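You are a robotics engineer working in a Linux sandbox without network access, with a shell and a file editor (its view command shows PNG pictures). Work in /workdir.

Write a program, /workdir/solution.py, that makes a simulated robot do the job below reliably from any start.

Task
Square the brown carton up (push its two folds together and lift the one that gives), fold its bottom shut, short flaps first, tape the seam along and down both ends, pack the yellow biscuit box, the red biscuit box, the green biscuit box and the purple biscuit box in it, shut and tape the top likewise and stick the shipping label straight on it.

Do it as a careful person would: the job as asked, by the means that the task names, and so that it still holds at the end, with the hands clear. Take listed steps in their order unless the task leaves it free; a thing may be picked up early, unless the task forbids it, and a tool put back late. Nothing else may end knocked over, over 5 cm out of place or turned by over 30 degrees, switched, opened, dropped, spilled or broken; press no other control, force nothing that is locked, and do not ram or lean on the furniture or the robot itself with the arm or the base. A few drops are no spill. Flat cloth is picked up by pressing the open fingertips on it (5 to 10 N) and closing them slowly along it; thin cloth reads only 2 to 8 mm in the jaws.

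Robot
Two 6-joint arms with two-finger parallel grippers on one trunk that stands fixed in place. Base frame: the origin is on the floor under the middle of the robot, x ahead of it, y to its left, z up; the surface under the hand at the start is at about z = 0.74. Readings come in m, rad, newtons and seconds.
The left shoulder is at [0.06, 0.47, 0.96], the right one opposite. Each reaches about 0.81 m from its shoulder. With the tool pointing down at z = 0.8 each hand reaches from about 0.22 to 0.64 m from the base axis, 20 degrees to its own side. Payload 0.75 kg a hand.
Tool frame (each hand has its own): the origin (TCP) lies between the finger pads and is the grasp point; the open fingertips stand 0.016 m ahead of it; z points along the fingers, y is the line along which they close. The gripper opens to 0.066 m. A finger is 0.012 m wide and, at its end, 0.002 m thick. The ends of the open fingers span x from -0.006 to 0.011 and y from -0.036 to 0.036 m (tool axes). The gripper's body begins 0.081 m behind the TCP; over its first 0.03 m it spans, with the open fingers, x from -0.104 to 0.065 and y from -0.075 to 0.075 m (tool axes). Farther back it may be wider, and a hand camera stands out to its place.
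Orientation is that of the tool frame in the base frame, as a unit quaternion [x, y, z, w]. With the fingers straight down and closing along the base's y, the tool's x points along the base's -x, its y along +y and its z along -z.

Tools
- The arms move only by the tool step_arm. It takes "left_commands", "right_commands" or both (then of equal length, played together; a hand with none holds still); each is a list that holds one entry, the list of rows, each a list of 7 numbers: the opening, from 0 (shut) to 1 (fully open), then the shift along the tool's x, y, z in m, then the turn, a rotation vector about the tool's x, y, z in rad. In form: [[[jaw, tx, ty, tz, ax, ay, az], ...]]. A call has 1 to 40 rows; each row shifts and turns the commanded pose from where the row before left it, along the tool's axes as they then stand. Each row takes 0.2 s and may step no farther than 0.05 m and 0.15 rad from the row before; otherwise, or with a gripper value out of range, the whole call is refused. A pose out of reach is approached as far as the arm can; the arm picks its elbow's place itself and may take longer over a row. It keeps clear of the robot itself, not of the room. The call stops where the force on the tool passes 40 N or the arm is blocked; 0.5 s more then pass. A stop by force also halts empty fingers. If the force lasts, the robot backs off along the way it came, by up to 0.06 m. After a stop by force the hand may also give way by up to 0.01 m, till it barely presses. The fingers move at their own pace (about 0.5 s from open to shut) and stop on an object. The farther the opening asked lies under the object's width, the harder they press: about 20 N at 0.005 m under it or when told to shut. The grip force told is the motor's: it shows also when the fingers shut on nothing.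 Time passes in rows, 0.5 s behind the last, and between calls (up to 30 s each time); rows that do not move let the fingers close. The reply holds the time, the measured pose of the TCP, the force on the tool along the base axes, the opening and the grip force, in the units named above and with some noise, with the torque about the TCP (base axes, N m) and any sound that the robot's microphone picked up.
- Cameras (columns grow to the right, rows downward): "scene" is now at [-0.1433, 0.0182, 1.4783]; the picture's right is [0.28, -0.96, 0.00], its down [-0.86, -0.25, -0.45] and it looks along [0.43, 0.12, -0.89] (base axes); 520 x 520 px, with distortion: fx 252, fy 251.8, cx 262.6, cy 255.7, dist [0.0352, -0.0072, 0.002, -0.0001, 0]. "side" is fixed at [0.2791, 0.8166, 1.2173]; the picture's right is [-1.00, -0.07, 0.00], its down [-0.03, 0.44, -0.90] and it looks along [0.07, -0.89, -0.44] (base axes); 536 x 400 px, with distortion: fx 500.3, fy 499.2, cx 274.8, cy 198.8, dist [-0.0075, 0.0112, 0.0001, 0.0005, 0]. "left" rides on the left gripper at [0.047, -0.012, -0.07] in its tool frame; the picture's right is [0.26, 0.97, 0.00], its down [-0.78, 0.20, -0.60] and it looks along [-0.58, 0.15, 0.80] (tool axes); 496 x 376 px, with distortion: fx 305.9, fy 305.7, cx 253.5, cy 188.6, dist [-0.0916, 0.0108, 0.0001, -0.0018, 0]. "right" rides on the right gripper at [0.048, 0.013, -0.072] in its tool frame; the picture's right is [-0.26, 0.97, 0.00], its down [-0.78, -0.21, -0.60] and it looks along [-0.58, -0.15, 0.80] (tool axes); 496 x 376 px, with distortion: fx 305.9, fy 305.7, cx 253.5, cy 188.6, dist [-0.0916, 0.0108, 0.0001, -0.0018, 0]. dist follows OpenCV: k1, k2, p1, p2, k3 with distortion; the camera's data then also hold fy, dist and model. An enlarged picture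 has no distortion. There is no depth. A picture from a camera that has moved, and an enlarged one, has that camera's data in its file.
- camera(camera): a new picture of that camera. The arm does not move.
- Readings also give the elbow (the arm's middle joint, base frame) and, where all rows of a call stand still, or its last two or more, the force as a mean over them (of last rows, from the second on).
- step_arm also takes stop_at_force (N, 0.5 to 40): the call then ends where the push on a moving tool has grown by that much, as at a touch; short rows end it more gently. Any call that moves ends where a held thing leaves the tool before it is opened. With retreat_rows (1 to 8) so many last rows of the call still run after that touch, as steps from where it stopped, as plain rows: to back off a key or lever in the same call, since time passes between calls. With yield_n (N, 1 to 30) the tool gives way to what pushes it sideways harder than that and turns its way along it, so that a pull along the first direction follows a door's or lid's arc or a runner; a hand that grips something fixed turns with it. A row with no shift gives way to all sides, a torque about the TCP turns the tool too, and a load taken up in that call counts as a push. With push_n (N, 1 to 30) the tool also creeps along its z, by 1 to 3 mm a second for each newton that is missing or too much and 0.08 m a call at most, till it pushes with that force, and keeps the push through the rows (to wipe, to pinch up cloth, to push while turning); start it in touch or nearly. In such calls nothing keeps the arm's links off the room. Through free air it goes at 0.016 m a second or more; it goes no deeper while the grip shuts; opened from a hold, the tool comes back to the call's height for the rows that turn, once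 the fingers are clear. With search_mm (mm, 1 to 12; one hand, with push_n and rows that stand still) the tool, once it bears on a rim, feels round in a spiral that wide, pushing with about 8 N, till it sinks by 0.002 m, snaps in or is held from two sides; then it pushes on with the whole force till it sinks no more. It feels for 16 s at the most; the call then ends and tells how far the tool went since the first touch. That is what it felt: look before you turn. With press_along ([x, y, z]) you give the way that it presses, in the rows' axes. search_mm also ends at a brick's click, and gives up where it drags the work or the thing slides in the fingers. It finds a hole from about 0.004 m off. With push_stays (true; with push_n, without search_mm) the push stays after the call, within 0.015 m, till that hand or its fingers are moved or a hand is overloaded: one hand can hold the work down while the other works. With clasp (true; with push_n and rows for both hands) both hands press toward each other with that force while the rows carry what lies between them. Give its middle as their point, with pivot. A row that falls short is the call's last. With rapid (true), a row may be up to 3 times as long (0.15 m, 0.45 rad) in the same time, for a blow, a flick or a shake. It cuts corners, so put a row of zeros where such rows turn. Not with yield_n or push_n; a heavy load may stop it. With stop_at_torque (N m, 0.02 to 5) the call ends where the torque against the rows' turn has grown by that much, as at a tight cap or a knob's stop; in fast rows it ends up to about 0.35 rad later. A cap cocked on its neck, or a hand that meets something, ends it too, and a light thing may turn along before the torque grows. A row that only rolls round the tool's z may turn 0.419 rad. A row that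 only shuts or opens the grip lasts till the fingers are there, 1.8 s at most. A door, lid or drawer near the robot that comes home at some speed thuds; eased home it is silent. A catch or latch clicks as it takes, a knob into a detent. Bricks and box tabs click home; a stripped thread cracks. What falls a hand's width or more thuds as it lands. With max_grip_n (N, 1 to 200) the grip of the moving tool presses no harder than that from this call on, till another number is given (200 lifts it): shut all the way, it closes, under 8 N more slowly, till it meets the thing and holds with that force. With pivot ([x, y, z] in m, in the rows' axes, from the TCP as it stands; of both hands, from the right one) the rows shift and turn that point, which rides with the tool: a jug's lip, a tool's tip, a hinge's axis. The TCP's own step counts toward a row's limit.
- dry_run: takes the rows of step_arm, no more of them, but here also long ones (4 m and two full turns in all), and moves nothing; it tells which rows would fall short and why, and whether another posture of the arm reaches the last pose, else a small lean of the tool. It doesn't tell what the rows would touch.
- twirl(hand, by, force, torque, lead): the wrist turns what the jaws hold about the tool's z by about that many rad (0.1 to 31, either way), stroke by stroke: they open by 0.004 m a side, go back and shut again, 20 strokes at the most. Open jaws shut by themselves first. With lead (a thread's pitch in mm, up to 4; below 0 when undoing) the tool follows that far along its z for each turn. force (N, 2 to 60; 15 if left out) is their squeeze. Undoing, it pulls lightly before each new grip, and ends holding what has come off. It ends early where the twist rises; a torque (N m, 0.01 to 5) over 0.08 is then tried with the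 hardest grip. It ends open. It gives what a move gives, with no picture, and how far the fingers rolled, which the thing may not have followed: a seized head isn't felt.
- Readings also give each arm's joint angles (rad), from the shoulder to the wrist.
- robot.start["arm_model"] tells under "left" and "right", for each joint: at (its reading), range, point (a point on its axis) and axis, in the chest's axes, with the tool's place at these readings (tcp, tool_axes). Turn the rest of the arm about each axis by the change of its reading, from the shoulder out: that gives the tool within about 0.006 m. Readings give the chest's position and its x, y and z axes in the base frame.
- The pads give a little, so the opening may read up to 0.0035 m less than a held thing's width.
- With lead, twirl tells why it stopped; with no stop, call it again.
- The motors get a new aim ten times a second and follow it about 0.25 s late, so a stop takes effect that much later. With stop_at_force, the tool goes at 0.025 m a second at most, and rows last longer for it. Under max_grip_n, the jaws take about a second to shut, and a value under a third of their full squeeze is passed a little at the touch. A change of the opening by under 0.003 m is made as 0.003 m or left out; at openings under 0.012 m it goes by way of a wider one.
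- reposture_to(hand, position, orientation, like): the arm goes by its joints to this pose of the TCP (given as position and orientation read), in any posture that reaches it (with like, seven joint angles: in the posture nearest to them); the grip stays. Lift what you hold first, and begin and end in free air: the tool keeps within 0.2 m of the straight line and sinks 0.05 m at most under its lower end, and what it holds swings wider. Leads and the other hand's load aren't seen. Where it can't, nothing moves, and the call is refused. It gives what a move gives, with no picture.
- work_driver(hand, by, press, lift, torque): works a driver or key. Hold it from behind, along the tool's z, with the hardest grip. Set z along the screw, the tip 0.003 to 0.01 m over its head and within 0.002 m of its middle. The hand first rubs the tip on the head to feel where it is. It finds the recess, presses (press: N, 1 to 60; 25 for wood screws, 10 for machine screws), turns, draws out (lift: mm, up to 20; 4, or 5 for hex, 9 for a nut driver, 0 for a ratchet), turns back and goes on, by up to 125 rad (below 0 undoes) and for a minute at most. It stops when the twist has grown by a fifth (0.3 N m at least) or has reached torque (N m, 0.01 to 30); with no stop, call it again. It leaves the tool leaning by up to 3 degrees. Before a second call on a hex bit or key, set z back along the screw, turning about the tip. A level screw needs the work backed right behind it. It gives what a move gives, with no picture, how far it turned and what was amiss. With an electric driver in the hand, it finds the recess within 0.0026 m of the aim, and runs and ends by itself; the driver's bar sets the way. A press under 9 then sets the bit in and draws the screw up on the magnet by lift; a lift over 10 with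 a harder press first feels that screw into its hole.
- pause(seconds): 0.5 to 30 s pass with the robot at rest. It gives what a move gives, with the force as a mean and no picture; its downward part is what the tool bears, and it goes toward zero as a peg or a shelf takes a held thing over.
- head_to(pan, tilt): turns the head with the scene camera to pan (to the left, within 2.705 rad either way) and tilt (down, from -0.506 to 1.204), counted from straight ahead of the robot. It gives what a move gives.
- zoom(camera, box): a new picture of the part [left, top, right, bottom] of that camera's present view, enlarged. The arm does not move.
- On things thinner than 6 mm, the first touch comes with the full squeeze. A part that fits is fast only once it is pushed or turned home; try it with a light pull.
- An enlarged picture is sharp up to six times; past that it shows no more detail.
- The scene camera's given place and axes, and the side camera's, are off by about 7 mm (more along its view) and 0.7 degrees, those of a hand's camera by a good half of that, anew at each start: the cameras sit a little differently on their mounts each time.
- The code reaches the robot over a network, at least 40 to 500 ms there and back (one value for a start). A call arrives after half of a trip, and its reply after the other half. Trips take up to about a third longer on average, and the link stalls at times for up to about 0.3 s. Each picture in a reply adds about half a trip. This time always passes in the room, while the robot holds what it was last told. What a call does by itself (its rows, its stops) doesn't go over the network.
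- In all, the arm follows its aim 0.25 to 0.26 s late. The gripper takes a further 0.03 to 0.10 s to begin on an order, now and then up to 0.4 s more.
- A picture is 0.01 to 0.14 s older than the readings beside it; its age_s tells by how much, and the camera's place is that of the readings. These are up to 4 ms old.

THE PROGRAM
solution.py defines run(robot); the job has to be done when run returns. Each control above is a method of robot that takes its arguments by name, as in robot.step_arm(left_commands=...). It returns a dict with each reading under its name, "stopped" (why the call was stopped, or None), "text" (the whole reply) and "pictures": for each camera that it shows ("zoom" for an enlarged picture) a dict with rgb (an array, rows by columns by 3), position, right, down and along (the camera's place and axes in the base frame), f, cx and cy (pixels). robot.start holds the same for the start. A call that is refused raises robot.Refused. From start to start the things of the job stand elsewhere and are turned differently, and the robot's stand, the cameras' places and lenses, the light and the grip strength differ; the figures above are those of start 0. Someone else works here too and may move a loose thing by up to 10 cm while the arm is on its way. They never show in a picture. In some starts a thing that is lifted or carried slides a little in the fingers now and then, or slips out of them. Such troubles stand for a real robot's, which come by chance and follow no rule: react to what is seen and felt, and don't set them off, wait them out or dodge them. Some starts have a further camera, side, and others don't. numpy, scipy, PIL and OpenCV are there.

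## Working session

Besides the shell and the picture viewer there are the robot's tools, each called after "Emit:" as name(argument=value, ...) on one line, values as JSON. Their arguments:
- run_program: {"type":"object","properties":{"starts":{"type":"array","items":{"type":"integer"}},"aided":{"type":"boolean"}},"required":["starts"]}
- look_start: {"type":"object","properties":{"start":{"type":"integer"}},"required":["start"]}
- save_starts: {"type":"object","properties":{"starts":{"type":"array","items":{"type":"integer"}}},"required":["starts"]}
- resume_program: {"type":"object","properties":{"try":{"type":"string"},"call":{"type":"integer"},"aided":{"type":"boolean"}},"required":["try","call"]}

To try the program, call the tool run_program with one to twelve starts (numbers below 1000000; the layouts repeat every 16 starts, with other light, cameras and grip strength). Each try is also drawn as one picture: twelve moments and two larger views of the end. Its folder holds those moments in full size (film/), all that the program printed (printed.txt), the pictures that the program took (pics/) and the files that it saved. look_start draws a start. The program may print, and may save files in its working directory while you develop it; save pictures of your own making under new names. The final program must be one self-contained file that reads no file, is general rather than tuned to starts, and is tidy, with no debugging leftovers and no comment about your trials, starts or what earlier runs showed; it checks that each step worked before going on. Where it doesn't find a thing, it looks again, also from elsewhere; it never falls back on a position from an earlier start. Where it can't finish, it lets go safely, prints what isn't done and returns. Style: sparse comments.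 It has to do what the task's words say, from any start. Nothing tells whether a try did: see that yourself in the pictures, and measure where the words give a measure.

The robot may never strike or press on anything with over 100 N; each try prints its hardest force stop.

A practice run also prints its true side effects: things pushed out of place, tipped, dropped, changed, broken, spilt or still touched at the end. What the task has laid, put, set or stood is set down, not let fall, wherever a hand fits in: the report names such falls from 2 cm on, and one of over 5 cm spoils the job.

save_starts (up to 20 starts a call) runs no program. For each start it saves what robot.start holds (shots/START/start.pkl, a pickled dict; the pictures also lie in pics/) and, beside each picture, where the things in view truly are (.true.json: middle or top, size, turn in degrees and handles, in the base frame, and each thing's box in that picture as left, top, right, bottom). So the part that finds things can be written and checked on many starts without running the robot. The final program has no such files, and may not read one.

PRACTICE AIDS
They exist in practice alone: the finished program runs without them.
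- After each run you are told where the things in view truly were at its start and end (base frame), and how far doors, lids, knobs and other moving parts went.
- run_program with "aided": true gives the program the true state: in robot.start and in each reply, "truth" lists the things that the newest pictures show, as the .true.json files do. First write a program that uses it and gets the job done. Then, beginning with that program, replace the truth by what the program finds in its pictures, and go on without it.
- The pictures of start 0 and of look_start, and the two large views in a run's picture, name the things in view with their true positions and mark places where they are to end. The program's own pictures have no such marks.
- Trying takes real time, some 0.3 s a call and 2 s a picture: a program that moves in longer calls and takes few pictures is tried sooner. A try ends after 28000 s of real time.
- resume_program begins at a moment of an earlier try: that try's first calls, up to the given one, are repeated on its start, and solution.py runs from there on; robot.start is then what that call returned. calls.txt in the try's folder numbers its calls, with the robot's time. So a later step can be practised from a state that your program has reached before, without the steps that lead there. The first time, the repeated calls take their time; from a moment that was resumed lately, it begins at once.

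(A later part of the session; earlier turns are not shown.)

View /workdir/tmp/m.png

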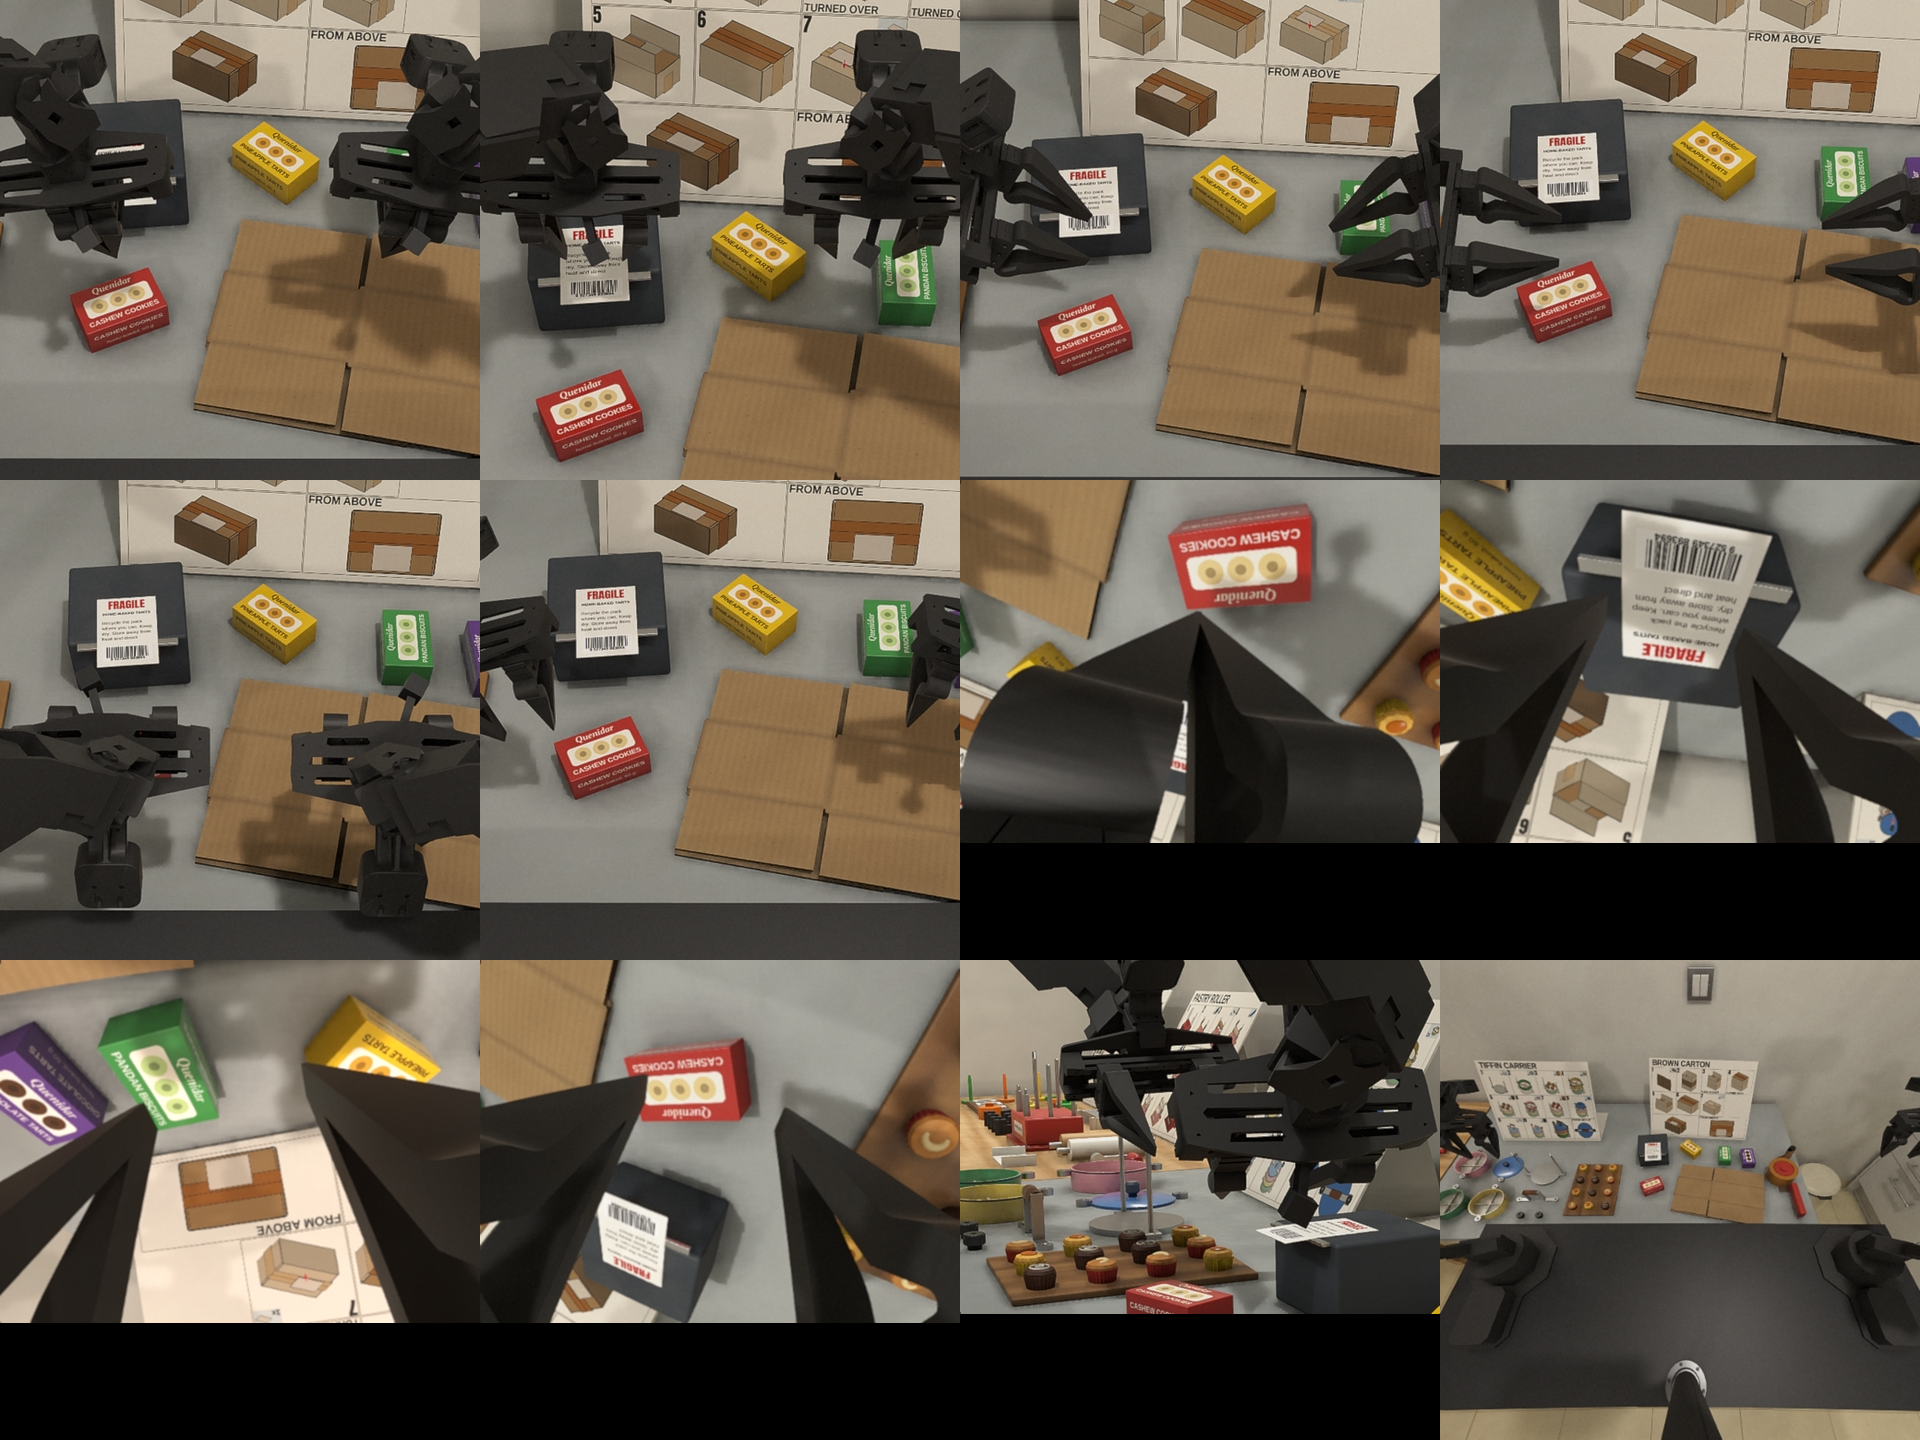

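```bash
cd /workdir && wc -l src/*.py && cat src/core.py
```

```text
  358 src/core.py
  170 src/dev.py
   26 src/exp.py
  483 src/job.py
  164 src/room.py
 1201 total
import copy

import cv2
import numpy as np
from scipy.optimize import least_squares
from scipy.spatial.transform import Rotation as Rot

TABLE = 0.74
TIP = 0.016
HANDS = ("left", "right")
OTHER = {"left": "right", "right": "left"}
X, Y, Z = np.eye(3)


class Failed(Exception):
    pass


def unit(v):
    v = np.asarray(v, float)
    return v / np.linalg.norm(v)


def turn(axis, deg):
    return Rot.from_rotvec(unit(axis) * np.radians(deg)).as_matrix()


def wrap(deg, period=360.0):
    return (deg + period / 2) % period - period / 2


def frame(R=None, p=(0, 0, 0)):
    T = np.eye(4)
    if R is not None:
        T[:3, :3] = R
    T[:3, 3] = p
    return T


def inv(T):
    return frame(T[:3, :3].T, -T[:3, :3].T @ T[:3, 3])


def at(T, p):
    return np.asarray(p, float) @ T[:3, :3].T + T[:3, 3]


def shifted(T, d):
    return frame(T[:3, :3], T[:3, 3] + d)


def rotvec(R):
    return Rot.from_matrix(R).as_rotvec()


def aim(z, y):
    """Tool axes with the fingers along z, closing along y."""
    z = unit(z)
    y = unit(np.asarray(y, float) - z * (z @ y))
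    return np.column_stack([np.cross(y, z), y, z])


def tip_at(p, R, side=0.0):
    """Tool pose that puts the fingertips at p."""
    return frame(R, np.asarray(p, float) - R @ [0, side, TIP])


def blend(A, B, s):
    R = A[:3, :3] @ Rot.from_rotvec(s * rotvec(A[:3, :3].T @ B[:3, :3])).as_matrix()
    return frame(R, A[:3, 3] + s * (B[:3, 3] - A[:3, 3]))


SHOULDER = {"left": np.array([0.06, 0.47, 0.96]), "right": np.array([0.06, -0.47, 0.96])}
UPPER, FORE, WRIST, CROOK = np.hypot(0.3, 0.06), 0.3, 0.1997, np.arctan2(0.06, 0.3)
STIFFNESS = np.array([85, 250, 220, 65, 130, 10])
LIMITS = np.array([[-3.054, 3.054], [-1.815, 1.221], [0.035, 3.106], [-3.054, 3.054], [-1.832, 2.199], [-3.054, 3.054]])


def postures(hand, T):
    """The sets of six joint angles that give a tool pose, limits aside."""
    s = 1.0 if hand == "right" else -1.0
    w = T[:3, 3] - WRIST * T[:3, 2] - SHOULDER[hand]
    head, r, d = np.arctan2(w[1], w[0]), np.hypot(w[0], w[1]), np.linalg.norm(w)
    if not abs(UPPER - FORE) < d < UPPER + FORE:
        return []
    lean = np.arctan2(r, w[2]) - np.arccos((UPPER ** 2 + d * d - FORE ** 2) / (2 * UPPER * d))
    dip = np.arctan2(UPPER * np.cos(lean) - w[2], r - UPPER * np.sin(lean))
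    M = (turn(Z, np.degrees(head)) @ turn(Y, np.degrees(dip) + 90)).T @ T[:3, :3]
    bend = np.arccos(np.clip(M[2, 2], -1, 1))
    a, b = np.arctan2(M[1, 2], M[0, 2]), np.arctan2(M[2, 1], -M[2, 0])
    options = []
    for roll, pitch, spin in ((a, bend, b), (a + np.pi, -bend, b + np.pi)):
        q = np.array([s * head, lean - CROOK, dip + np.pi / 2 - lean + CROOK, s * roll, pitch, s * spin])
        q[[3, 5]] = wrap(q[[3, 5]], 2 * np.pi)
        options.append(q)
    return options


def joints_for(hand, T, near):
    """The posture for T that follows on from near, or None."""
    options = [near + wrap(q - near, 2 * np.pi) for q in postures(hand, T)]
    return min(options, key=lambda q: np.abs(q - near)[3:].sum(), default=None)


def pose_for(hand, q):
    s = 1.0 if hand == "right" else -1.0
    head, lean, elbow, roll, pitch, spin = np.degrees(q) * [s, 1, 1, s, 1, s]
    upper = turn(Z, head) @ turn(Y, lean)
    fore = upper @ turn(Y, elbow)
    R = fore @ turn(Z, roll) @ turn(Y, pitch) @ turn(Z, spin)
    return frame(R, SHOULDER[hand] + upper @ [0.06, 0, 0.3] + FORE * fore[:, 2] + WRIST * R[:, 2])


def yielding(hand, q, force):
    """How far the joints' aim has to lead for the fingertips to push with this force."""
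    tips = [at(pose_for(hand, q + d), [0, 0, TIP]) for d in np.vstack([np.zeros(6), 1e-4 * np.eye(6)])]
    return (np.array(tips[1:]) - tips[0]) @ force / (1e-4 * STIFFNESS)


def slack(q):
    return -1.0 if q is None else min((q - LIMITS[:, 0]).min(), (LIMITS[:, 1] - q).min())


def between(A, B, step=0.02, swing=0.1):
    n = max(np.linalg.norm(B[:3, 3] - A[:3, 3]) / step, np.linalg.norm(rotvec(A[:3, :3].T @ B[:3, :3])) / swing)
    n = max(1, int(np.ceil(n - 1e-6)))
    return [blend(A, B, (k + 1) / n) for k in range(n)]


def margin(hand, path, q):
    """How far a path stays from the joint limits and a straight wrist, and its last posture."""
    worst = 1.0
    for A, B in zip(path[:1] + path, path):
        for T in between(A, B):
            last, q = q, joints_for(hand, T, q)
            if q is None:
                return -1.0, last
            worst = min(worst, slack(q), abs(q[4]) - 0.12, 0.6 - np.abs(q - last).max())
    return worst, q


def best_posture(hand, path):
    """The posture to begin a path in, and the margin that it keeps."""
    rated = [(margin(hand, path, q)[0], q) for q in postures(hand, path[0])]
    return max(rated, key=lambda r: min(r[0], 0.25) - 0.02 * abs(r[1][3]), default=(-1.0, None))


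class View:
    """A picture with its camera."""

    def __init__(self, pic, fix=None):
        self.rgb = pic["rgb"]
        self.K = np.array([[pic["f"], 0, pic["cx"]], [0, pic.get("fy", pic["f"]), pic["cy"]], [0, 0, 1.0]])
        self.dist = np.array(pic.get("dist", np.zeros(5)), float)
        R = Rot.from_matrix(np.column_stack([pic["right"], pic["down"], pic["along"]])).as_matrix()
        self.told = frame(R, pic["position"])
        self.T = self.told if fix is None else self.told @ fix

    def project(self, P):
        c = at(inv(self.T), P)
        x, y = c[..., 0] / c[..., 2], c[..., 1] / c[..., 2]
        k1, k2, p1, p2 = self.dist[:4]
        r2 = x * x + y * y
        k = 1 + k1 * r2 + k2 * r2 * r2
        u = x * k + 2 * p1 * x * y + p2 * (r2 + 2 * x * x)
        v = y * k + p1 * (r2 + 2 * y * y) + 2 * p2 * x * y
        return np.stack([self.K[0, 0] * u + self.K[0, 2], self.K[1, 1] * v + self.K[1, 2]], -1)

    def rays(self, uv):
        n = cv2.undistortPoints(np.asarray(uv, float).reshape(-1, 1, 2), self.K, self.dist).reshape(-1, 2)
        return np.column_stack([n, np.ones(len(n))]) @ self.T[:3, :3].T

    def on_plane(self, uv, z):
        d = self.rays(uv)
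        return self.T[:3, 3] + d * ((z - self.T[2, 3]) / d[:, 2])[:, None]


class Arm:
    """One arm's aim, and the lead that its command needs to overcome joint friction."""

    def __init__(self, hand, pose, q):
        self.hand, self.jaw = hand, 1.0
        self.band = np.array([[-6, -18, -4, -6, -5, -6], [6, 6, 12, 6, 4, 6]]) * 1e-3
        self.rebase(pose, q)

    def rebase(self, pose, q):
        self.goal = self.cmd = pose
        self.q, self.lead, self.push = q, np.zeros(6), np.zeros(3)

    def command(self, T, q=None, push=None):
        q = joints_for(self.hand, T, self.q) if q is None else q
        self.lead = np.clip(self.lead + 6 * (q - self.q), *self.band)
        self.push = self.push if push is None else push
        lead = self.lead + (yielding(self.hand, q, self.push) if self.push.any() else 0)
        last, self.goal, self.q, self.cmd = self.cmd, T, q, pose_for(self.hand, q + lead)
        D = inv(last) @ self.cmd
        over = max(np.linalg.norm(D[:3, 3]) / 0.0495, np.linalg.norm(rotvec(D[:3, :3])) / 0.1485)
        if over > 1:
            self.cmd = blend(last, self.cmd, 1 / over)
            D = inv(last) @ self.cmd
        return [float(v) for v in (self.jaw, *D[:3, 3], *rotvec(D[:3, :3]))]

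    def learn(self, measured, retry):
        miss = wrap(self.q - joints_for(self.hand, measured, self.q), 2 * np.pi)
        for j, e in enumerate(np.clip(miss, -0.02, 0.02)):
            for side in (0, 1):
                if abs(self.lead[j] - self.band[side, j]) < 5e-4:
                    self.band[side, j] += e * (0.9 if retry else 0.4)
                    self.band[1 - side, j] += 0.25 * e
                    break
            if self.band[1, j] - self.band[0, j] < 0.004:
                self.band[:, j] = self.band[:, j].mean() + np.array([-0.002, 0.002])
            if retry and abs(e) > (0.0012 if j < 3 else 0.003):
                self.lead[j] = self.band[int(e > 0), j]


class Rig:
    """The two arms, commanded by poses in the base frame."""

    def __init__(self, robot):
        self.robot = robot
        self.reply = robot.start
        self.bias = {h: np.zeros(3) for h in HANDS}
        self.room = {"deck": DECK}
        self.load = {h: [] for h in HANDS}
        self.arms = {h: Arm(h, self.read(h), self.joints(h)) for h in HANDS}

    def read(self, hand):
        return frame(Rot.from_quat(self.reply[hand + "_orientation"]).as_matrix(), self.reply[hand + "_position"])

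    def pose(self, hand):
        return shifted(self.read(hand), self.bias[hand])

    def tip(self, hand):
        return at(self.pose(hand), [0, 0, TIP])

    def goal(self, hand):
        return shifted(self.arms[hand].goal, self.bias[hand])

    def lag(self, hand):
        return at(self.goal(hand), [0, 0, TIP]) - self.tip(hand)

    def heard(self, sound):
        return any(line.startswith("heard") and sound in line for line in self.reply["text"].split("\n"))

    def pause(self, seconds):
        self.reply = self.robot.pause(seconds=seconds)

    def joints(self, hand):
        return np.delete(np.array(self.reply[hand + "_joint angles"]), 2)

    def force(self, hand):
        return np.array(self.reply[hand + "_ft_force"])

    def opening(self, hand):
        return self.reply[hand + "_opening"]

    def move(self, left=None, right=None, speed=0.2, spin=0.65, jaw=None, push=None, rest=0, **options):
        """Play both hands through their poses together; jaw and push map a hand to its new opening and force."""
        paths = {h: list(np.reshape(p, (-1, 4, 4))) for h, p in zip(HANDS, (left, right)) if p is not None}
        for h, width in (jaw or {}).items():
            self.arms[h].jaw = width
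        for h in [*(jaw or {}), *(push or {})]:
            paths.setdefault(h, [self.goal(h)])
        steps = {h: [self.goal(h)] for h in paths}
        for i in range(max(map(len, paths.values()))):
            ends = {h: (steps[h][-1], p[min(i, len(p) - 1)]) for h, p in paths.items()}
            n = max(max(np.linalg.norm(B[:3, 3] - A[:3, 3]) / min(0.2 * speed, 0.042),
                        np.linalg.norm(rotvec(A[:3, :3].T @ B[:3, :3])) / min(0.2 * spin, 0.135))
                    for A, B in ends.values())
            n = max(1, int(np.ceil(n - 1e-6)))
            for h, (A, B) in ends.items():
                steps[h] += [blend(A, B, (k + 1) / n) for k in range(n)]
        pushes = {h: (self.arms[h].push, np.array((push or {}).get(h, self.arms[h].push), float)) for h in steps}
        rise = max(int(np.linalg.norm(b - a) / 4) + 1 for a, b in pushes.values())
        steps = {h: s[1:] + s[-1:] * (rise + 1 - len(s)) for h, s in steps.items()}
        pushes = {h: list(np.linspace(a, b, len(steps[h]) + 1)[1:]) + [b] * rest for h, (a, b) in pushes.items()}
        steps = {h: [shifted(T, -self.bias[h]) for T in s + s[-1:] * rest] for h, s in steps.items()}
        return self.play(steps, pushes, **options)

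    def play(self, steps, pushes, **options):
        for h, s in steps.items():
            q = self.arms[h].q
            for T in s:
                q = joints_for(h, T, q)
                if slack(q) < 0:
                    raise Failed(f"the {h} hand cannot reach {np.round(T[:3, 3], 2)}")
        for first in range(0, len(next(iter(steps.values()))), 40):
            rows = {h + "_commands": [[self.arms[h].command(T, push=f) for T, f in list(zip(s, pushes[h]))[first:first + 40]]]
                    for h, s in steps.items()}
            self.reply = self.robot.step_arm(**rows, **options)
            why = self.halted(steps)
            if why or max(np.linalg.norm(self.lag(h)) for h in steps) > 0.075:
                self.rebase(*(HANDS if self.reply["stopped"] else steps))
                return why or "a hand was held back"
        return None

    def go(self, hand, path=None, **options):
        for name in ("jaw", "push"):
            if name in options:
                options[name] = {hand: options[name]}
        return self.move(**{hand: path}, **options)

    def enter(self, hand, path):
        """Through free air to the first pose of a path, in a posture that can follow all of it."""
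        path = list(np.reshape(path, (-1, 4, 4)))
        arm = self.arms[hand]
        rated = [(margin(hand, path, q)[0], q) for q in postures(hand, path[0])]
        rated = sorted((r for r in rated if r[0] > 0), key=lambda r: 0.03 * np.abs(r[1] - arm.q).max() - min(r[0], 0.15))
        if not rated:
            raise Failed(f"the {hand} hand cannot follow its way from {np.round(path[0][:3, 3], 2)}")
        self.travel(hand, joints_for(hand, shifted(path[0], -self.bias[hand]), rated[0][1]))

    def travel(self, hand, end):
        arm = self.arms[hand]
        shape = np.vstack([hand_points(frame(), max(arm.jaw, self.opening(hand) / 0.066)), *(b.points() for b in self.load[hand])])
        for _ in range(3):
            way = free_way(hand, arm.q, end, shape, [*self.room.values(), *self.blocks(OTHER[hand])])
            for first in range(0, len(way), 40):
                rows = [arm.command(pose_for(hand, q), q) for q in way[first:first + 40]]
                self.reply = self.robot.step_arm(**{hand + "_commands": [rows]})
                if self.halted([hand]) or np.abs(self.joints(hand) - arm.q).max() > 0.4:
                    break
            else:
                return
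            self.rebase(*(HANDS if self.reply["stopped"] else [hand]))
        raise Failed(f"the {hand} arm did not get to {np.round(pose_for(hand, end)[:3, 3], 2)}")

    def blocks(self, hand):
        """The room that a hand takes up, with its forearm and its load."""
        arm = self.arms[hand]
        return [Block(arm.goal @ b.T, 2 * b.half) for b in HAND + self.load[hand]] + [forearm(hand, arm.q)]

    def halted(self, hands):
        """Why the last call did not end as planned, or None."""
        short = [h for h in hands if f"{h} hand out of reach" in self.reply["text"]]
        return self.reply["stopped"] or (f"the {short[0]} hand fell short" if short else None)

    def rebase(self, *hands):
        """Make the measured poses the commanded ones, here as on the robot."""
        for h in hands:
            self.arms[h].rebase(self.read(h), self.joints(h))

    def settle(self, *hands, within=0.0012, tries=3):
        """In free air, trim the command until the hands stand where they were aimed."""
        for n in range(tries + 1):
            off = [h for h in hands if np.linalg.norm(self.lag(h)) > within]
            if not off or n == tries:
                break
            for h in off:
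                self.arms[h].learn(self.read(h), retry=True)
            self.move(**{h: self.goal(h) for h in off}, rest=1)

    def place(self, left=None, right=None, within=0.0012, **options):
        stopped = self.move(left, right, rest=1, **options)
        if not stopped:
            self.settle(*[h for h, p in zip(HANDS, (left, right)) if p is not None], within=within)
        return stopped
```

```bash
cd /workdir && cat src/room.py && cat src/dev.py && cat B && cat L && cat tools.py
```

```text
def grid(lo, hi, step=0.012):
    axes = [np.linspace(a, b, 2 + int((b - a) / step)) for a, b in zip(lo, hi)]
    P = np.stack(np.meshgrid(*axes), -1).reshape(-1, 3)
    return P[(np.isclose(P, lo) | np.isclose(P, hi)).sum(1) >= 1]


def finger_corners(s):
    """Cross-section of the +y finger, shut, at s behind its tip."""
    t = min(s, 0.065)
    return [(x, y, TIP - s) for x in (-0.003 - 0.34 * t, 0.01 + 0.29 * t) for y in (0.087 * t, 0.0015 + 0.36 * t)]


FINGER = np.array([p for s in np.arange(0, 0.091, 0.009) for p in finger_corners(s)])
BODY = np.vstack([grid(*b) for b in (((-0.018, -0.075, -0.101), (0.018, 0.075, -0.076)),
                                     ((0.035, -0.027, -0.097), (0.063, 0.027, -0.072)),
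                                     ((-0.112, -0.025, -0.134), (-0.03, 0.025, -0.091)),
                                     ((-0.035, -0.03, -0.23), (0.035, 0.03, -0.101)))])


def hand_points(T, jaw, fingers=True):
    side = FINGER + [0, 0.033 * jaw, 0]
    return at(T, np.vstack([BODY, side, side * [1, -1, 1]]) if fingers else BODY)


class Block:
    """A box-shaped obstacle: its middle as a frame, and its size."""

    def __init__(self, T, size):
        self.T, self.half = T, np.array(size) / 2

    def gap(self, P):
        d = np.abs(at(inv(self.T), P)) - self.half
        return float((np.linalg.norm(np.maximum(d, 0), axis=1) + np.minimum(d.max(1), 0)).min())

    def points(self):
        return at(self.T, grid(-self.half, self.half, 0.02))


DECK = Block(frame(None, [-0.13, 0, 0.787]), [0.6, 1.3, 0.092])


HAND = [Block(frame(None, p), size) for p, size in (([0.003, 0, -0.03], [0.04, 0.09, 0.092]),
                                                    ([0, 0, -0.089], [0.036, 0.15, 0.025]),
                                                    ([0.045, 0, -0.085], [0.036, 0.054, 0.025]),
                                                    ([-0.07, 0, -0.113], [0.084, 0.05, 0.043]),
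                                                    ([0, 0, -0.17], [0.07, 0.06, 0.13]))]


def forearm(hand, q):
    T = pose_for(hand, np.r_[q[:4], 0, 0])
    return Block(T @ frame(None, [0, 0, -WRIST - FORE / 2]), [0.06, 0.06, FORE])


def gap(P, blocks, table=True):
    middle = P.mean(0)
    reach = np.linalg.norm(P - middle, axis=1).max() + 0.06
    near = [b.gap(P) for b in blocks if b.gap(middle[None]) < reach]
    return min([0.06] + [P[:, 2].min() - TABLE] * table + near)


def sweep(hand, a, b):
    """Postures from a to b, each within one row of the last; only the wrist's pitch moves while it is straight."""
    stops = [a, b]
    if a[4] * b[4] < 0:
        middle = a + (b - a) * np.clip(a[4] / (a[4] - b[4]), 0.3, 0.7)
        stops[1:1] = [np.r_[middle[:4], 0.3 * np.sign(q[4]), middle[5]] for q in (a, b)]
    way = []
    for a, b in zip(stops, stops[1:]):
        poses = [pose_for(hand, q) for q in np.linspace(a, b, 9)]
        n = 8 * max(max(np.linalg.norm(B[:3, 3] - A[:3, 3]) / 0.038, np.linalg.norm(rotvec(A[:3, :3].T @ B[:3, :3])) / 0.125)
                    for A, B in zip(poses, poses[1:]))
        way += list(np.linspace(a, b, 2 + int(max(n, np.abs(b - a).max() / 0.18)))[1:])
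    return way


def free_way(hand, start, end, shape, blocks, spare=0.03):
    """Postures from start to end that keep the hand clear of the blocks, as far as its two ends allow."""
    def clearance(q):
        return gap(at(pose_for(hand, q), shape), blocks)

    def exits(q):
        T = pose_for(hand, q)
        out = np.sign(SHOULDER[hand][1]) * Y
        ways = [[q]]
        for d in (0.07 * Z, -0.07 * T[:3, 2], 0.14 * Z, 0.1 * Z + 0.12 * out, 0.22 * Z + 0.1 * out):
            way = [q]
            for P in between(T, shifted(T, d), 0.035):
                way.append(joints_for(hand, P, way[-1]))
                if slack(way[-1]) < 0.02 or np.abs(way[-1] - way[-2]).max() > 0.5:
                    break
            else:
                ways.append(way)
        aloft = postures(hand, frame(aim(-Z, Y), [0.27, 0.33 * out[1], 1.05]))[0][:3]
        ways += [w + sweep(hand, w[-1], np.r_[aloft, w[-1][3:]]) for w in ways[:4]]
        return [(w, min(map(clearance, w))) for w in ways]

    enough = min(spare, clearance(start) - 0.002, clearance(end) - 0.002)
    pairs = sorted(((a, b) for a in exits(start) for b in exits(end)), key=lambda p: len(p[0][0]) + len(p[1][0]))
    best = (-1.0, None)
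    for (a, gap_a), (b, gap_b) in pairs:
        if min(gap_a, gap_b) > best[0]:
            middle = sweep(hand, a[-1], b[-1])
            gaps = [clearance(q) for q in middle]
            inner = min(gaps[3:-3], default=spare) - spare + enough
            best = max(best, (min(gap_a, gap_b, inner, *gaps), a[1:] + middle + b[-2::-1]), key=lambda r: r[0])
            if best[0] >= enough:
                break
    return best[1]


class Rehearsal(Rig):
    """Goes through moves in thought, and rates them 1 if they leave enough room, else less."""

    def __init__(self, rig, floor=-np.inf):
        self.reply, self.bias = rig.reply, {h: np.zeros(3) for h in HANDS}
        self.room, self.load, self.arms = dict(rig.room), dict(rig.load), copy.deepcopy(rig.arms)
        self.rating, self.floor, self.moved = 1.0, floor, set()

    def rate(self, value, what):
        self.rating = min(self.rating, value)
        if self.rating <= self.floor:
            raise Failed(f"no room: {what}")

    def clear(self, P, what, spare=0.015):
        for name, block in self.room.items():
            if name not in ("carton", "flap"):
                self.rate(gap(P, [block], False) / (0.022 if name == "deck" else spare), f"{what} and {name}")

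    def play(self, steps, pushes, **options):
        for poses in zip(*steps.values()):
            for hand, T in zip(steps, poses):
                arm = self.arms[hand]
                q = joints_for(hand, T, arm.q)
                if slack(q) < 0 or np.abs(q - arm.q).max() > 0.6:
                    raise Failed(f"the {hand} hand cannot reach {np.round(T[:3, 3], 2)}")
                self.rate(min(slack(q), abs(q[4]) - 0.08) / 0.08, f"{hand} joints")
                if np.abs(T - arm.goal).max() > 1e-6:
                    arm.goal, arm.q = T, q
                    self.inspect(hand)

    def inspect(self, hand):
        arm = self.arms[hand]
        self.moved.add(hand)
        self.clear(hand_points(arm.goal, arm.jaw), f"{hand} hand")
        self.rate((at(arm.goal, BODY)[:, 2].min() - TABLE) / 0.015, f"{hand} hand and table")
        for block in self.load[hand]:
            P = at(arm.goal, block.points())
            self.clear(P, f"{hand} load")
            if OTHER[hand] in self.moved:
                self.rate(gap(P, self.blocks(OTHER[hand])[1:], False) / 0.015, f"{hand} load and other arm")
        if OTHER[hand] in self.moved:
            self.rate(gap(at(arm.goal, BODY), self.blocks(OTHER[hand])[1:], False) / 0.015, f"{hand} hand and other arm")

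    def travel(self, hand, end):
        self.arms[hand].rebase(pose_for(hand, end), end)
        self.inspect(hand)

    def read(self, hand):
        return self.arms[hand].goal

    def pause(self, seconds):
        pass
import json, pickle, os
np.set_printoptions(precision=4, suppress=True, linewidth=200)
_LOG = open("log.txt", "w")
def log(*a):
    print(*a, file=_LOG, flush=True)
def truth(rig, reply=None):
    return {t["name"].replace("brown carton ", "").replace(" biscuit box", ""): t for t in (reply or rig.reply).get("truth", [])}
def state(rig, tag="", hands=HANDS):
    for h in hands:
        P = rig.pose(h); C = rig.goal(h)
        log(f"{tag} t={rig.reply['time_s']} {h[0]} tip", at(P, [0, 0, TIP]), "err mm", np.round(1000 * (P[:3, 3] - C[:3, 3]), 1), "deg", np.round(np.degrees(rotvec(P[:3, :3] @ C[:3, :3].T)), 1), "F", rig.force(h), "o", rig.opening(h), rig.reply[h + "_grip_force"], rig.reply["stopped"] or "")
    extra = [l for l in rig.reply["text"].split("\n") if not l.startswith(("time_s", "left_", "right_", "chest", "head", "left joints", "right joints", "truth"))]
    if extra: log("   ", extra)
def carton(rig, tag=""):
    t = truth(rig)
    c = t.get("brown carton")
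    log(tag, "carton", c and (c["centre"], c["yaw"], c["tilt"]), {k.replace(" flap", "").replace("bottom", "b").replace("top", "t").replace(" ", "_"): v["now"] for k, v in t.items() if "now" in v})
_N = [0]
def snap(rig, tag, P=(0.35, -0.05, 0.8), w=0.22, cams=("scene", "side")):
    from PIL import Image
    for c in cams:
        if c in HANDS:
            r = rig.robot.camera(camera=c); pic = r["pictures"][c]
        else:
            if not hasattr(rig, "_full"): rig._full = {}
            if c not in rig._full:
                try: rig._full[c] = rig.robot.camera(camera=c)["pictures"][c]
                except rig.robot.Refused: continue
            v = View(rig._full[c]); uv = v.project(np.array(P)); H, W = v.rgb.shape[:2]
            s = w * v.K[0, 0] / np.linalg.norm(v.T[:3, 3] - P); sy = min(s * H / W, H / 2); s = sy * W / H
            u0 = np.clip(uv[0] - s, 0, W - 2 * s); v0 = np.clip(uv[1] - sy, 0, H - 2 * sy)
            r = rig.robot.zoom(camera=c, box=[int(u0), int(v0), int(u0 + 2 * s), int(v0 + 2 * sy)]); pic = r["pictures"]["zoom"]
        Image.fromarray(pic["rgb"]).save(f"s{_N[0]:02d}_{tag}_{c}.png")
        if "truth" in r: rig.reply["truth"] = r["truth"]
    _N[0] += 1
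def heard_in(r):
    return " ".join(l for l in r["text"].split("\n") if l.startswith("heard"))
class Counter:
    """Counts calls so that checkpoints can be resumed."""
    def __init__(self, robot, n=0):
        self._r, self.n, self.start, self.Refused = robot, n, robot.start, robot.Refused
    def __getattr__(self, k):
        f = getattr(self._r, k)
        def call(**kw):
            self.n += 1
            r = f(**kw)
            if r.get("stopped"): log(f"   !! call {self.n} {k} stopped:", r["stopped"], heard_in(r))
            if k in ("step_arm", "dry_run"):
                extra = [l for l in r["text"].split("\n") if l.strip() and not l.startswith(("time_s", "left_", "right_", "chest", "head", "left joints", "right joints", "truth", "heard", "stop"))]
                if extra: log(f"   ?? call {self.n}", str(extra)[:400])
            return r
        return call
def mark(rig, name, **extra):
    d = {k: v for k, v in rig.__dict__.items() if k not in ("robot",)}
    pickle.dump((rig.robot.n, d, extra), open(f"cp_{name}.pkl", "wb"))
    log(f"## checkpoint {name}: call {rig.robot.n}")
def begin(robot, cp=None, cls=None):
    import sys, types
    m = types.ModuleType(Rig.__module__); m.__dict__.update(globals()); sys.modules[Rig.__module__] = m
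    rig = (cls or Rig)(Counter(robot))
    extra = {}
    if cp:
        n, d, extra = pickle.load(open("/workdir/runs/" + cp, "rb"))
        rig.__dict__.update(d); rig.robot.n = n
        rig.__dict__.setdefault("load", {h: [] for h in HANDS})
    return rig, extra
def true_box(rig, fresh=True):
    """Box frame (origin middle, x toward the left wall, y toward the back wall, z bottom to top) and wall angle."""
    if fresh:
        r = rig.robot.zoom(camera="scene", box=[130, 130, 390, 390]); rig.reply["truth"] = r["truth"]
    t = truth(rig)
    th = [t[k]["now"] if k != "back wall" else 180 - t[k]["now"] for k in ("right wall", "left wall", "back wall") if k in t]
    th = th[0] if th else 90.0
    c, s = np.cos(np.radians(th)), np.sin(np.radians(th))
    o = np.array([-0.067 * c, 0.067 * s, 0])
    loc = {"left wall": (0.1 - 0.134 * c, 0.134 * s, 0), "right wall": (-0.1, 0, 0), "back wall": (-0.1 - 0.134 * c, 0.134 * s, 0)}
    for e, sg in (("bottom", -1), ("top", 1)):
        loc.update({f"front {e} flap": (0, -0.0015, sg * 0.0455), f"back {e} flap": (-0.134 * c, 0.134 * s + 0.0015, sg * 0.0455),
                    f"left {e} flap": (0.1015 - 0.067 * c, 0.067 * s, sg * 0.042), f"right {e} flap": (-0.1015 - 0.067 * c, 0.067 * s, sg * 0.042)})
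    A, B = [], []
    for k, p in loc.items():
        if k in t: A.append(np.array(p) - o); B.append(t[k]["pivot"])
        if k in t and k.endswith("wall"): A.append(np.array(p) - o - 0.06 * Z); B.append(t[k]["pivot"] + 0.06 * np.array(t[k]["axis"]))
    if "brown carton" in t: A.append(np.array([0, -0.0015, 0]) - o); B.append(t["brown carton"]["centre"])
    A, B = np.array(A), np.array(B); assert len(A) >= 3
    R = Rot.align_vectors(B - B.mean(0), A - A.mean(0))[0].as_matrix()
    return frame(R, B.mean(0) - R @ A.mean(0)), th
def flaps(rig):
    return " ".join(f"{k[0]}{k.split()[1][0]}={v['now']:.0f}" for k, v in sorted(truth(rig).items(), key=lambda kv: kv[0].split()[1:] + [kv[0]]) if k.endswith("flap"))
def short(rig, tag):
    try:
        K, th = true_box(rig, False); b = f"box {K[:3, 3].round(3)} x{K[:3, 0].round(2)} z{K[:3, 2].round(2)} th {th}"
    except Exception: b = "box ?"
    log(tag, *[rig.tip(h).round(3) for h in HANDS], rig.force("left").round(0), rig.force("right").round(0), b, flaps(rig), rig.reply["stopped"] or "")
def level(K):
    """Frame at the hinge plane: y along the length toward the left, z up."""
    y = K[:3, 0] * np.sign(K[1, 0]); y = unit([y[0], y[1], 0])
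    return frame(np.column_stack([np.cross(y, Z), y, Z]), K[:3, 3] + 0.0455 * Z)
def run(robot):
    import warnings; warnings.simplefilter('ignore')
    try:
        go(robot)
    except Exception as e:
        import traceback; log("FAILED", repr(e), [(f.name, f.lineno) for f in traceback.extract_tb(e.__traceback__)[1:]])
def true_gun(rig, fresh=True):
    """Gun frame (origin handle middle), using the tool's y as a hint."""
    if fresh:
        r = rig.robot.zoom(camera="scene", box=[130, 100, 450, 420]); rig.reply["truth"] = r["truth"]
    g = truth(rig)["red tape gun"]; h = np.array(g["handles"][0]); d = np.array(g["centre"]) - h
    y = rig.pose("right")[:3, 1]
    R = Rot.align_vectors([unit(d), y], [unit([0.093, 0.017, 0]), Y], weights=[100, 1])[0].as_matrix()
    return frame(R, h)
def heard(rig):
    return " ".join(l for l in rig.reply["text"].split("\n") if l.startswith("heard"))
class TrueSight:
    def __init__(self, rig): self.rig = rig
    def fresh(self, box=(200, 190, 340, 330)):
        r = self.rig.robot.zoom(camera="scene", box=list(box)); self.rig.reply["truth"] = r["truth"]; return truth(self.rig)
    def flat_carton(self):
        c = self.fresh()["brown carton"]; return flat(*c["centre"][:2], TABLE, c["yaw"] + 90)
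    def tube(self, guess):
        self.fresh(); return shifted(level(true_box(self.rig, False)[0]), -0.0455 * Z)
    def standing(self, guess):
        t = self.fresh()
        try: return level(true_box(self.rig, False)[0])
        except Exception:
            if "inside" not in t: log("   (carton not listed)"); return guess
            return flat(*t["inside"]["top"][:2], guess[2, 3], wrap(t["inside"]["yaw"] + 90, 180))
    def boxes(self):
        return {n: flat(*t["centre"], t["yaw"]) for n, t in self.fresh((150, 110, 400, 360)).items() if n in ("yellow", "red", "green", "purple")}
    def gun(self):
        g = self.fresh((270, 130, 450, 310))["red tape gun"]; return flat(*g["handles"][0], g["yaw"])
    def held_gun(self, guess=None):
        self.fresh((170, 80, 460, 370)); return true_gun(self.rig, False)
class DevJob(Job):
    C = None; watch = True
    def note(self, tag):
        rig = self.rig; hs = heard(rig); st = rig.reply["stopped"] or ""
        out = [f"{rig.robot.n} {tag}: lag"] + [(1000 * rig.lag(h)).round().astype(int) for h in HANDS] + ["o", *[round(1000 * rig.opening(h), 1) for h in HANDS]]
        if self.watch:
            t = self.sight.fresh()
            try:
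                K, th = true_box(rig, False); out += [f"box {K[:3, 3].round(3)} yaw {yaw_of(level(K)):.0f} z{K[:3, 2].round(2)} th {th}", flaps(rig)]
            except Exception: pass
            if "red tape gun" in t and t["red tape gun"]["centre"][2] > 0.78:
                G = true_gun(rig, False); H = inv(rig.pose("right")) @ G
                out += ["psi", round(np.degrees(np.arctan2(H[0, 0], H[2, 0]))), "pry", round(np.degrees(np.arcsin(H[1, 0])))]
                if self.C is not None:
                    D = inv(self.C) @ G
                    out += ["roller", (1000 * at(D, ROLLER)).round().astype(int), "lean", round(np.degrees(np.arctan2(-D[1, 0], -D[2, 0])))]
            if getattr(self, "boxes", False):
                out += [f"{n[0]}{(1000 * at(inv(self.C), b['centre'])).round().astype(int)} {wrap(b['yaw'] - yaw_of(self.C), 180):.0f}/{b['tilt']:.0f}" for n, b in t.items() if n in ("yellow", "red", "green", "purple") and b["centre"][0] < 0.4]
        log(*out, st, hs)
    def snap(self, tag):
        snap(self.rig, tag, P=self.C[:3, 3], w=0.17, cams=("scene",))
def job_at(robot, cp=None):
    rig, e = begin(robot, cp)
    if not cp: rig.reply = rig.robot.head_to(pan=-0.08, tilt=0.95)
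    rig.room.update(start3_room())
    return DevJob(rig, TrueSight(rig)), rig, e
def start3_room():
    return {"board": Block(frame(turn(Y, 15), [0.62, -0.05, TABLE]) @ frame(None, [0.02, 0, 0.17]), [0.04, 0.6, 0.34]), "feeder": Block(flat(0.459, 0.2, 0.7775, 0), [0.145, 0.118, 0.075]), "gun": Block(flat(0.385, -0.327, 0.769, 0), [0.307, 0.125, 0.058])}
def keep(rig, tag, r, **extra):
    pickle.dump((r, extra), open(f"k{_N[0]:03d}_{tag}.pkl", "wb")); _N[0] += 1
    return r
def zoom_on(rig, cam, P, w):
    v = View(rig._full[cam]); uv = v.project(np.array(P)); H, W = v.rgb.shape[:2]
    s = w * v.K[0, 0] / (inv(v.T) @ [*P, 1])[2]; sy = min(s * H / W, H / 2); s = sy * W / H
    u0 = np.clip(uv[0] - s, 0, W - 2 * s); v0 = np.clip(uv[1] - sy, 0, H - 2 * sy)
    return rig.robot.zoom(camera=cam, box=[int(u0), int(v0), int(u0 + 2 * s), int(v0 + 2 * sy)])
#!/bin/bash
# dry-run and build; on failure leave a program that does nothing
cd /workdir
if [ "$1" = "-n" ] || python3 tmp/dry.py; then ./b.sh src/core.py src/room.py $(ls src/sight.py 2>/dev/null) src/job.py src/dev.py src/exp.py; else printf 'def run(robot):\n    open("log.txt","w").write("NOT BUILT")\n    open("/workdir/NOTES.md").read()\n' > solution.py; fi
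#!/bin/bash
cd /workdir; CUT=${CUT:-250} ./last.sh "$@" | sed 's/ z\[-\?0\. *-\?0\. *-\?1\. *\]//; s/ th 8[6-9][0-9.]*//; s/ [lr]t=-\?0//g; s/ [flr]b=90//g; s/ th 90.0//; s/ z\[ *-\?0\. *-\?0\. *1\. *\]//; s/  */ /g; s/ bt=90 ft=90 lt=90 rt=90/ shut/'
import sys, json, glob, pickle
sys.path.insert(0,'/workdir/src')
exec(open('/workdir/src/core.py').read()+open('/workdir/src/room.py').read())
from PIL import Image, ImageDraw
np.set_printoptions(precision=4, suppress=True, linewidth=200)
def load(path):
    p=json.load(open(path.replace('.png','.json'))); p['rgb']=np.array(Image.open(path).convert('RGB')); return p
def ortho(v, z, x0,x1,y0,y1, res=0.0005, grid=0.02):
    xs=np.arange(x1,x0,-res); ys=np.arange(y1,y0,-res)
    P=np.stack([*np.meshgrid(xs,ys,indexing='ij'),np.full((len(xs),len(ys)),z)],-1)
    uv=v.project(P).astype(np.float32)
    im=Image.fromarray(cv2.remap(v.rgb,uv[...,0],uv[...,1],cv2.INTER_CUBIC)); d=ImageDraw.Draw(im)
    if grid:
        for x in np.arange(np.ceil(x0/grid)*grid,x1,grid):
            d.text((0,(x1-x)/res-5),f'{x:.2f}',fill=(255,255,0))
            for y in np.arange(np.ceil(y0/grid)*grid,y1,grid):
                u,w=(y1-y)/res,(x1-x)/res; d.line([u-3,w,u+3,w],fill=(0,255,255)); d.line([u,w-3,u,w+3],fill=(0,255,255))
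        for y in np.arange(np.ceil(y0/grid)*grid,y1,grid): d.text(((y1-y)/res-12,0),f'{y:.2f}',fill=(255,255,0))
    return im
def kept(run,tag):
    f=sorted(glob.glob(f'/workdir/runs/{run}/k*_{tag}.pkl'))
    return pickle.load(open(f[0],'rb')) if f else (None,None)
def pic_of(r): return next(iter(r['pictures'].values()))
def sheet(ims,cols,w=None,out='/workdir/tmp/m.png'):
    ims=[Image.fromarray(np.ascontiguousarray(i)) if isinstance(i,np.ndarray) else i for i in ims]
    if w: ims=[i.resize((w,int(i.height*w/i.width)),Image.LANCZOS) for i in ims]
    W,H=max(i.width for i in ims),max(i.height for i in ims); M=Image.new('RGB',(W*cols,H*((len(ims)+cols-1)//cols)))
    for n,i in enumerate(ims): M.paste(i,(n%cols*W,n//cols*H))
    M.save(out)
```

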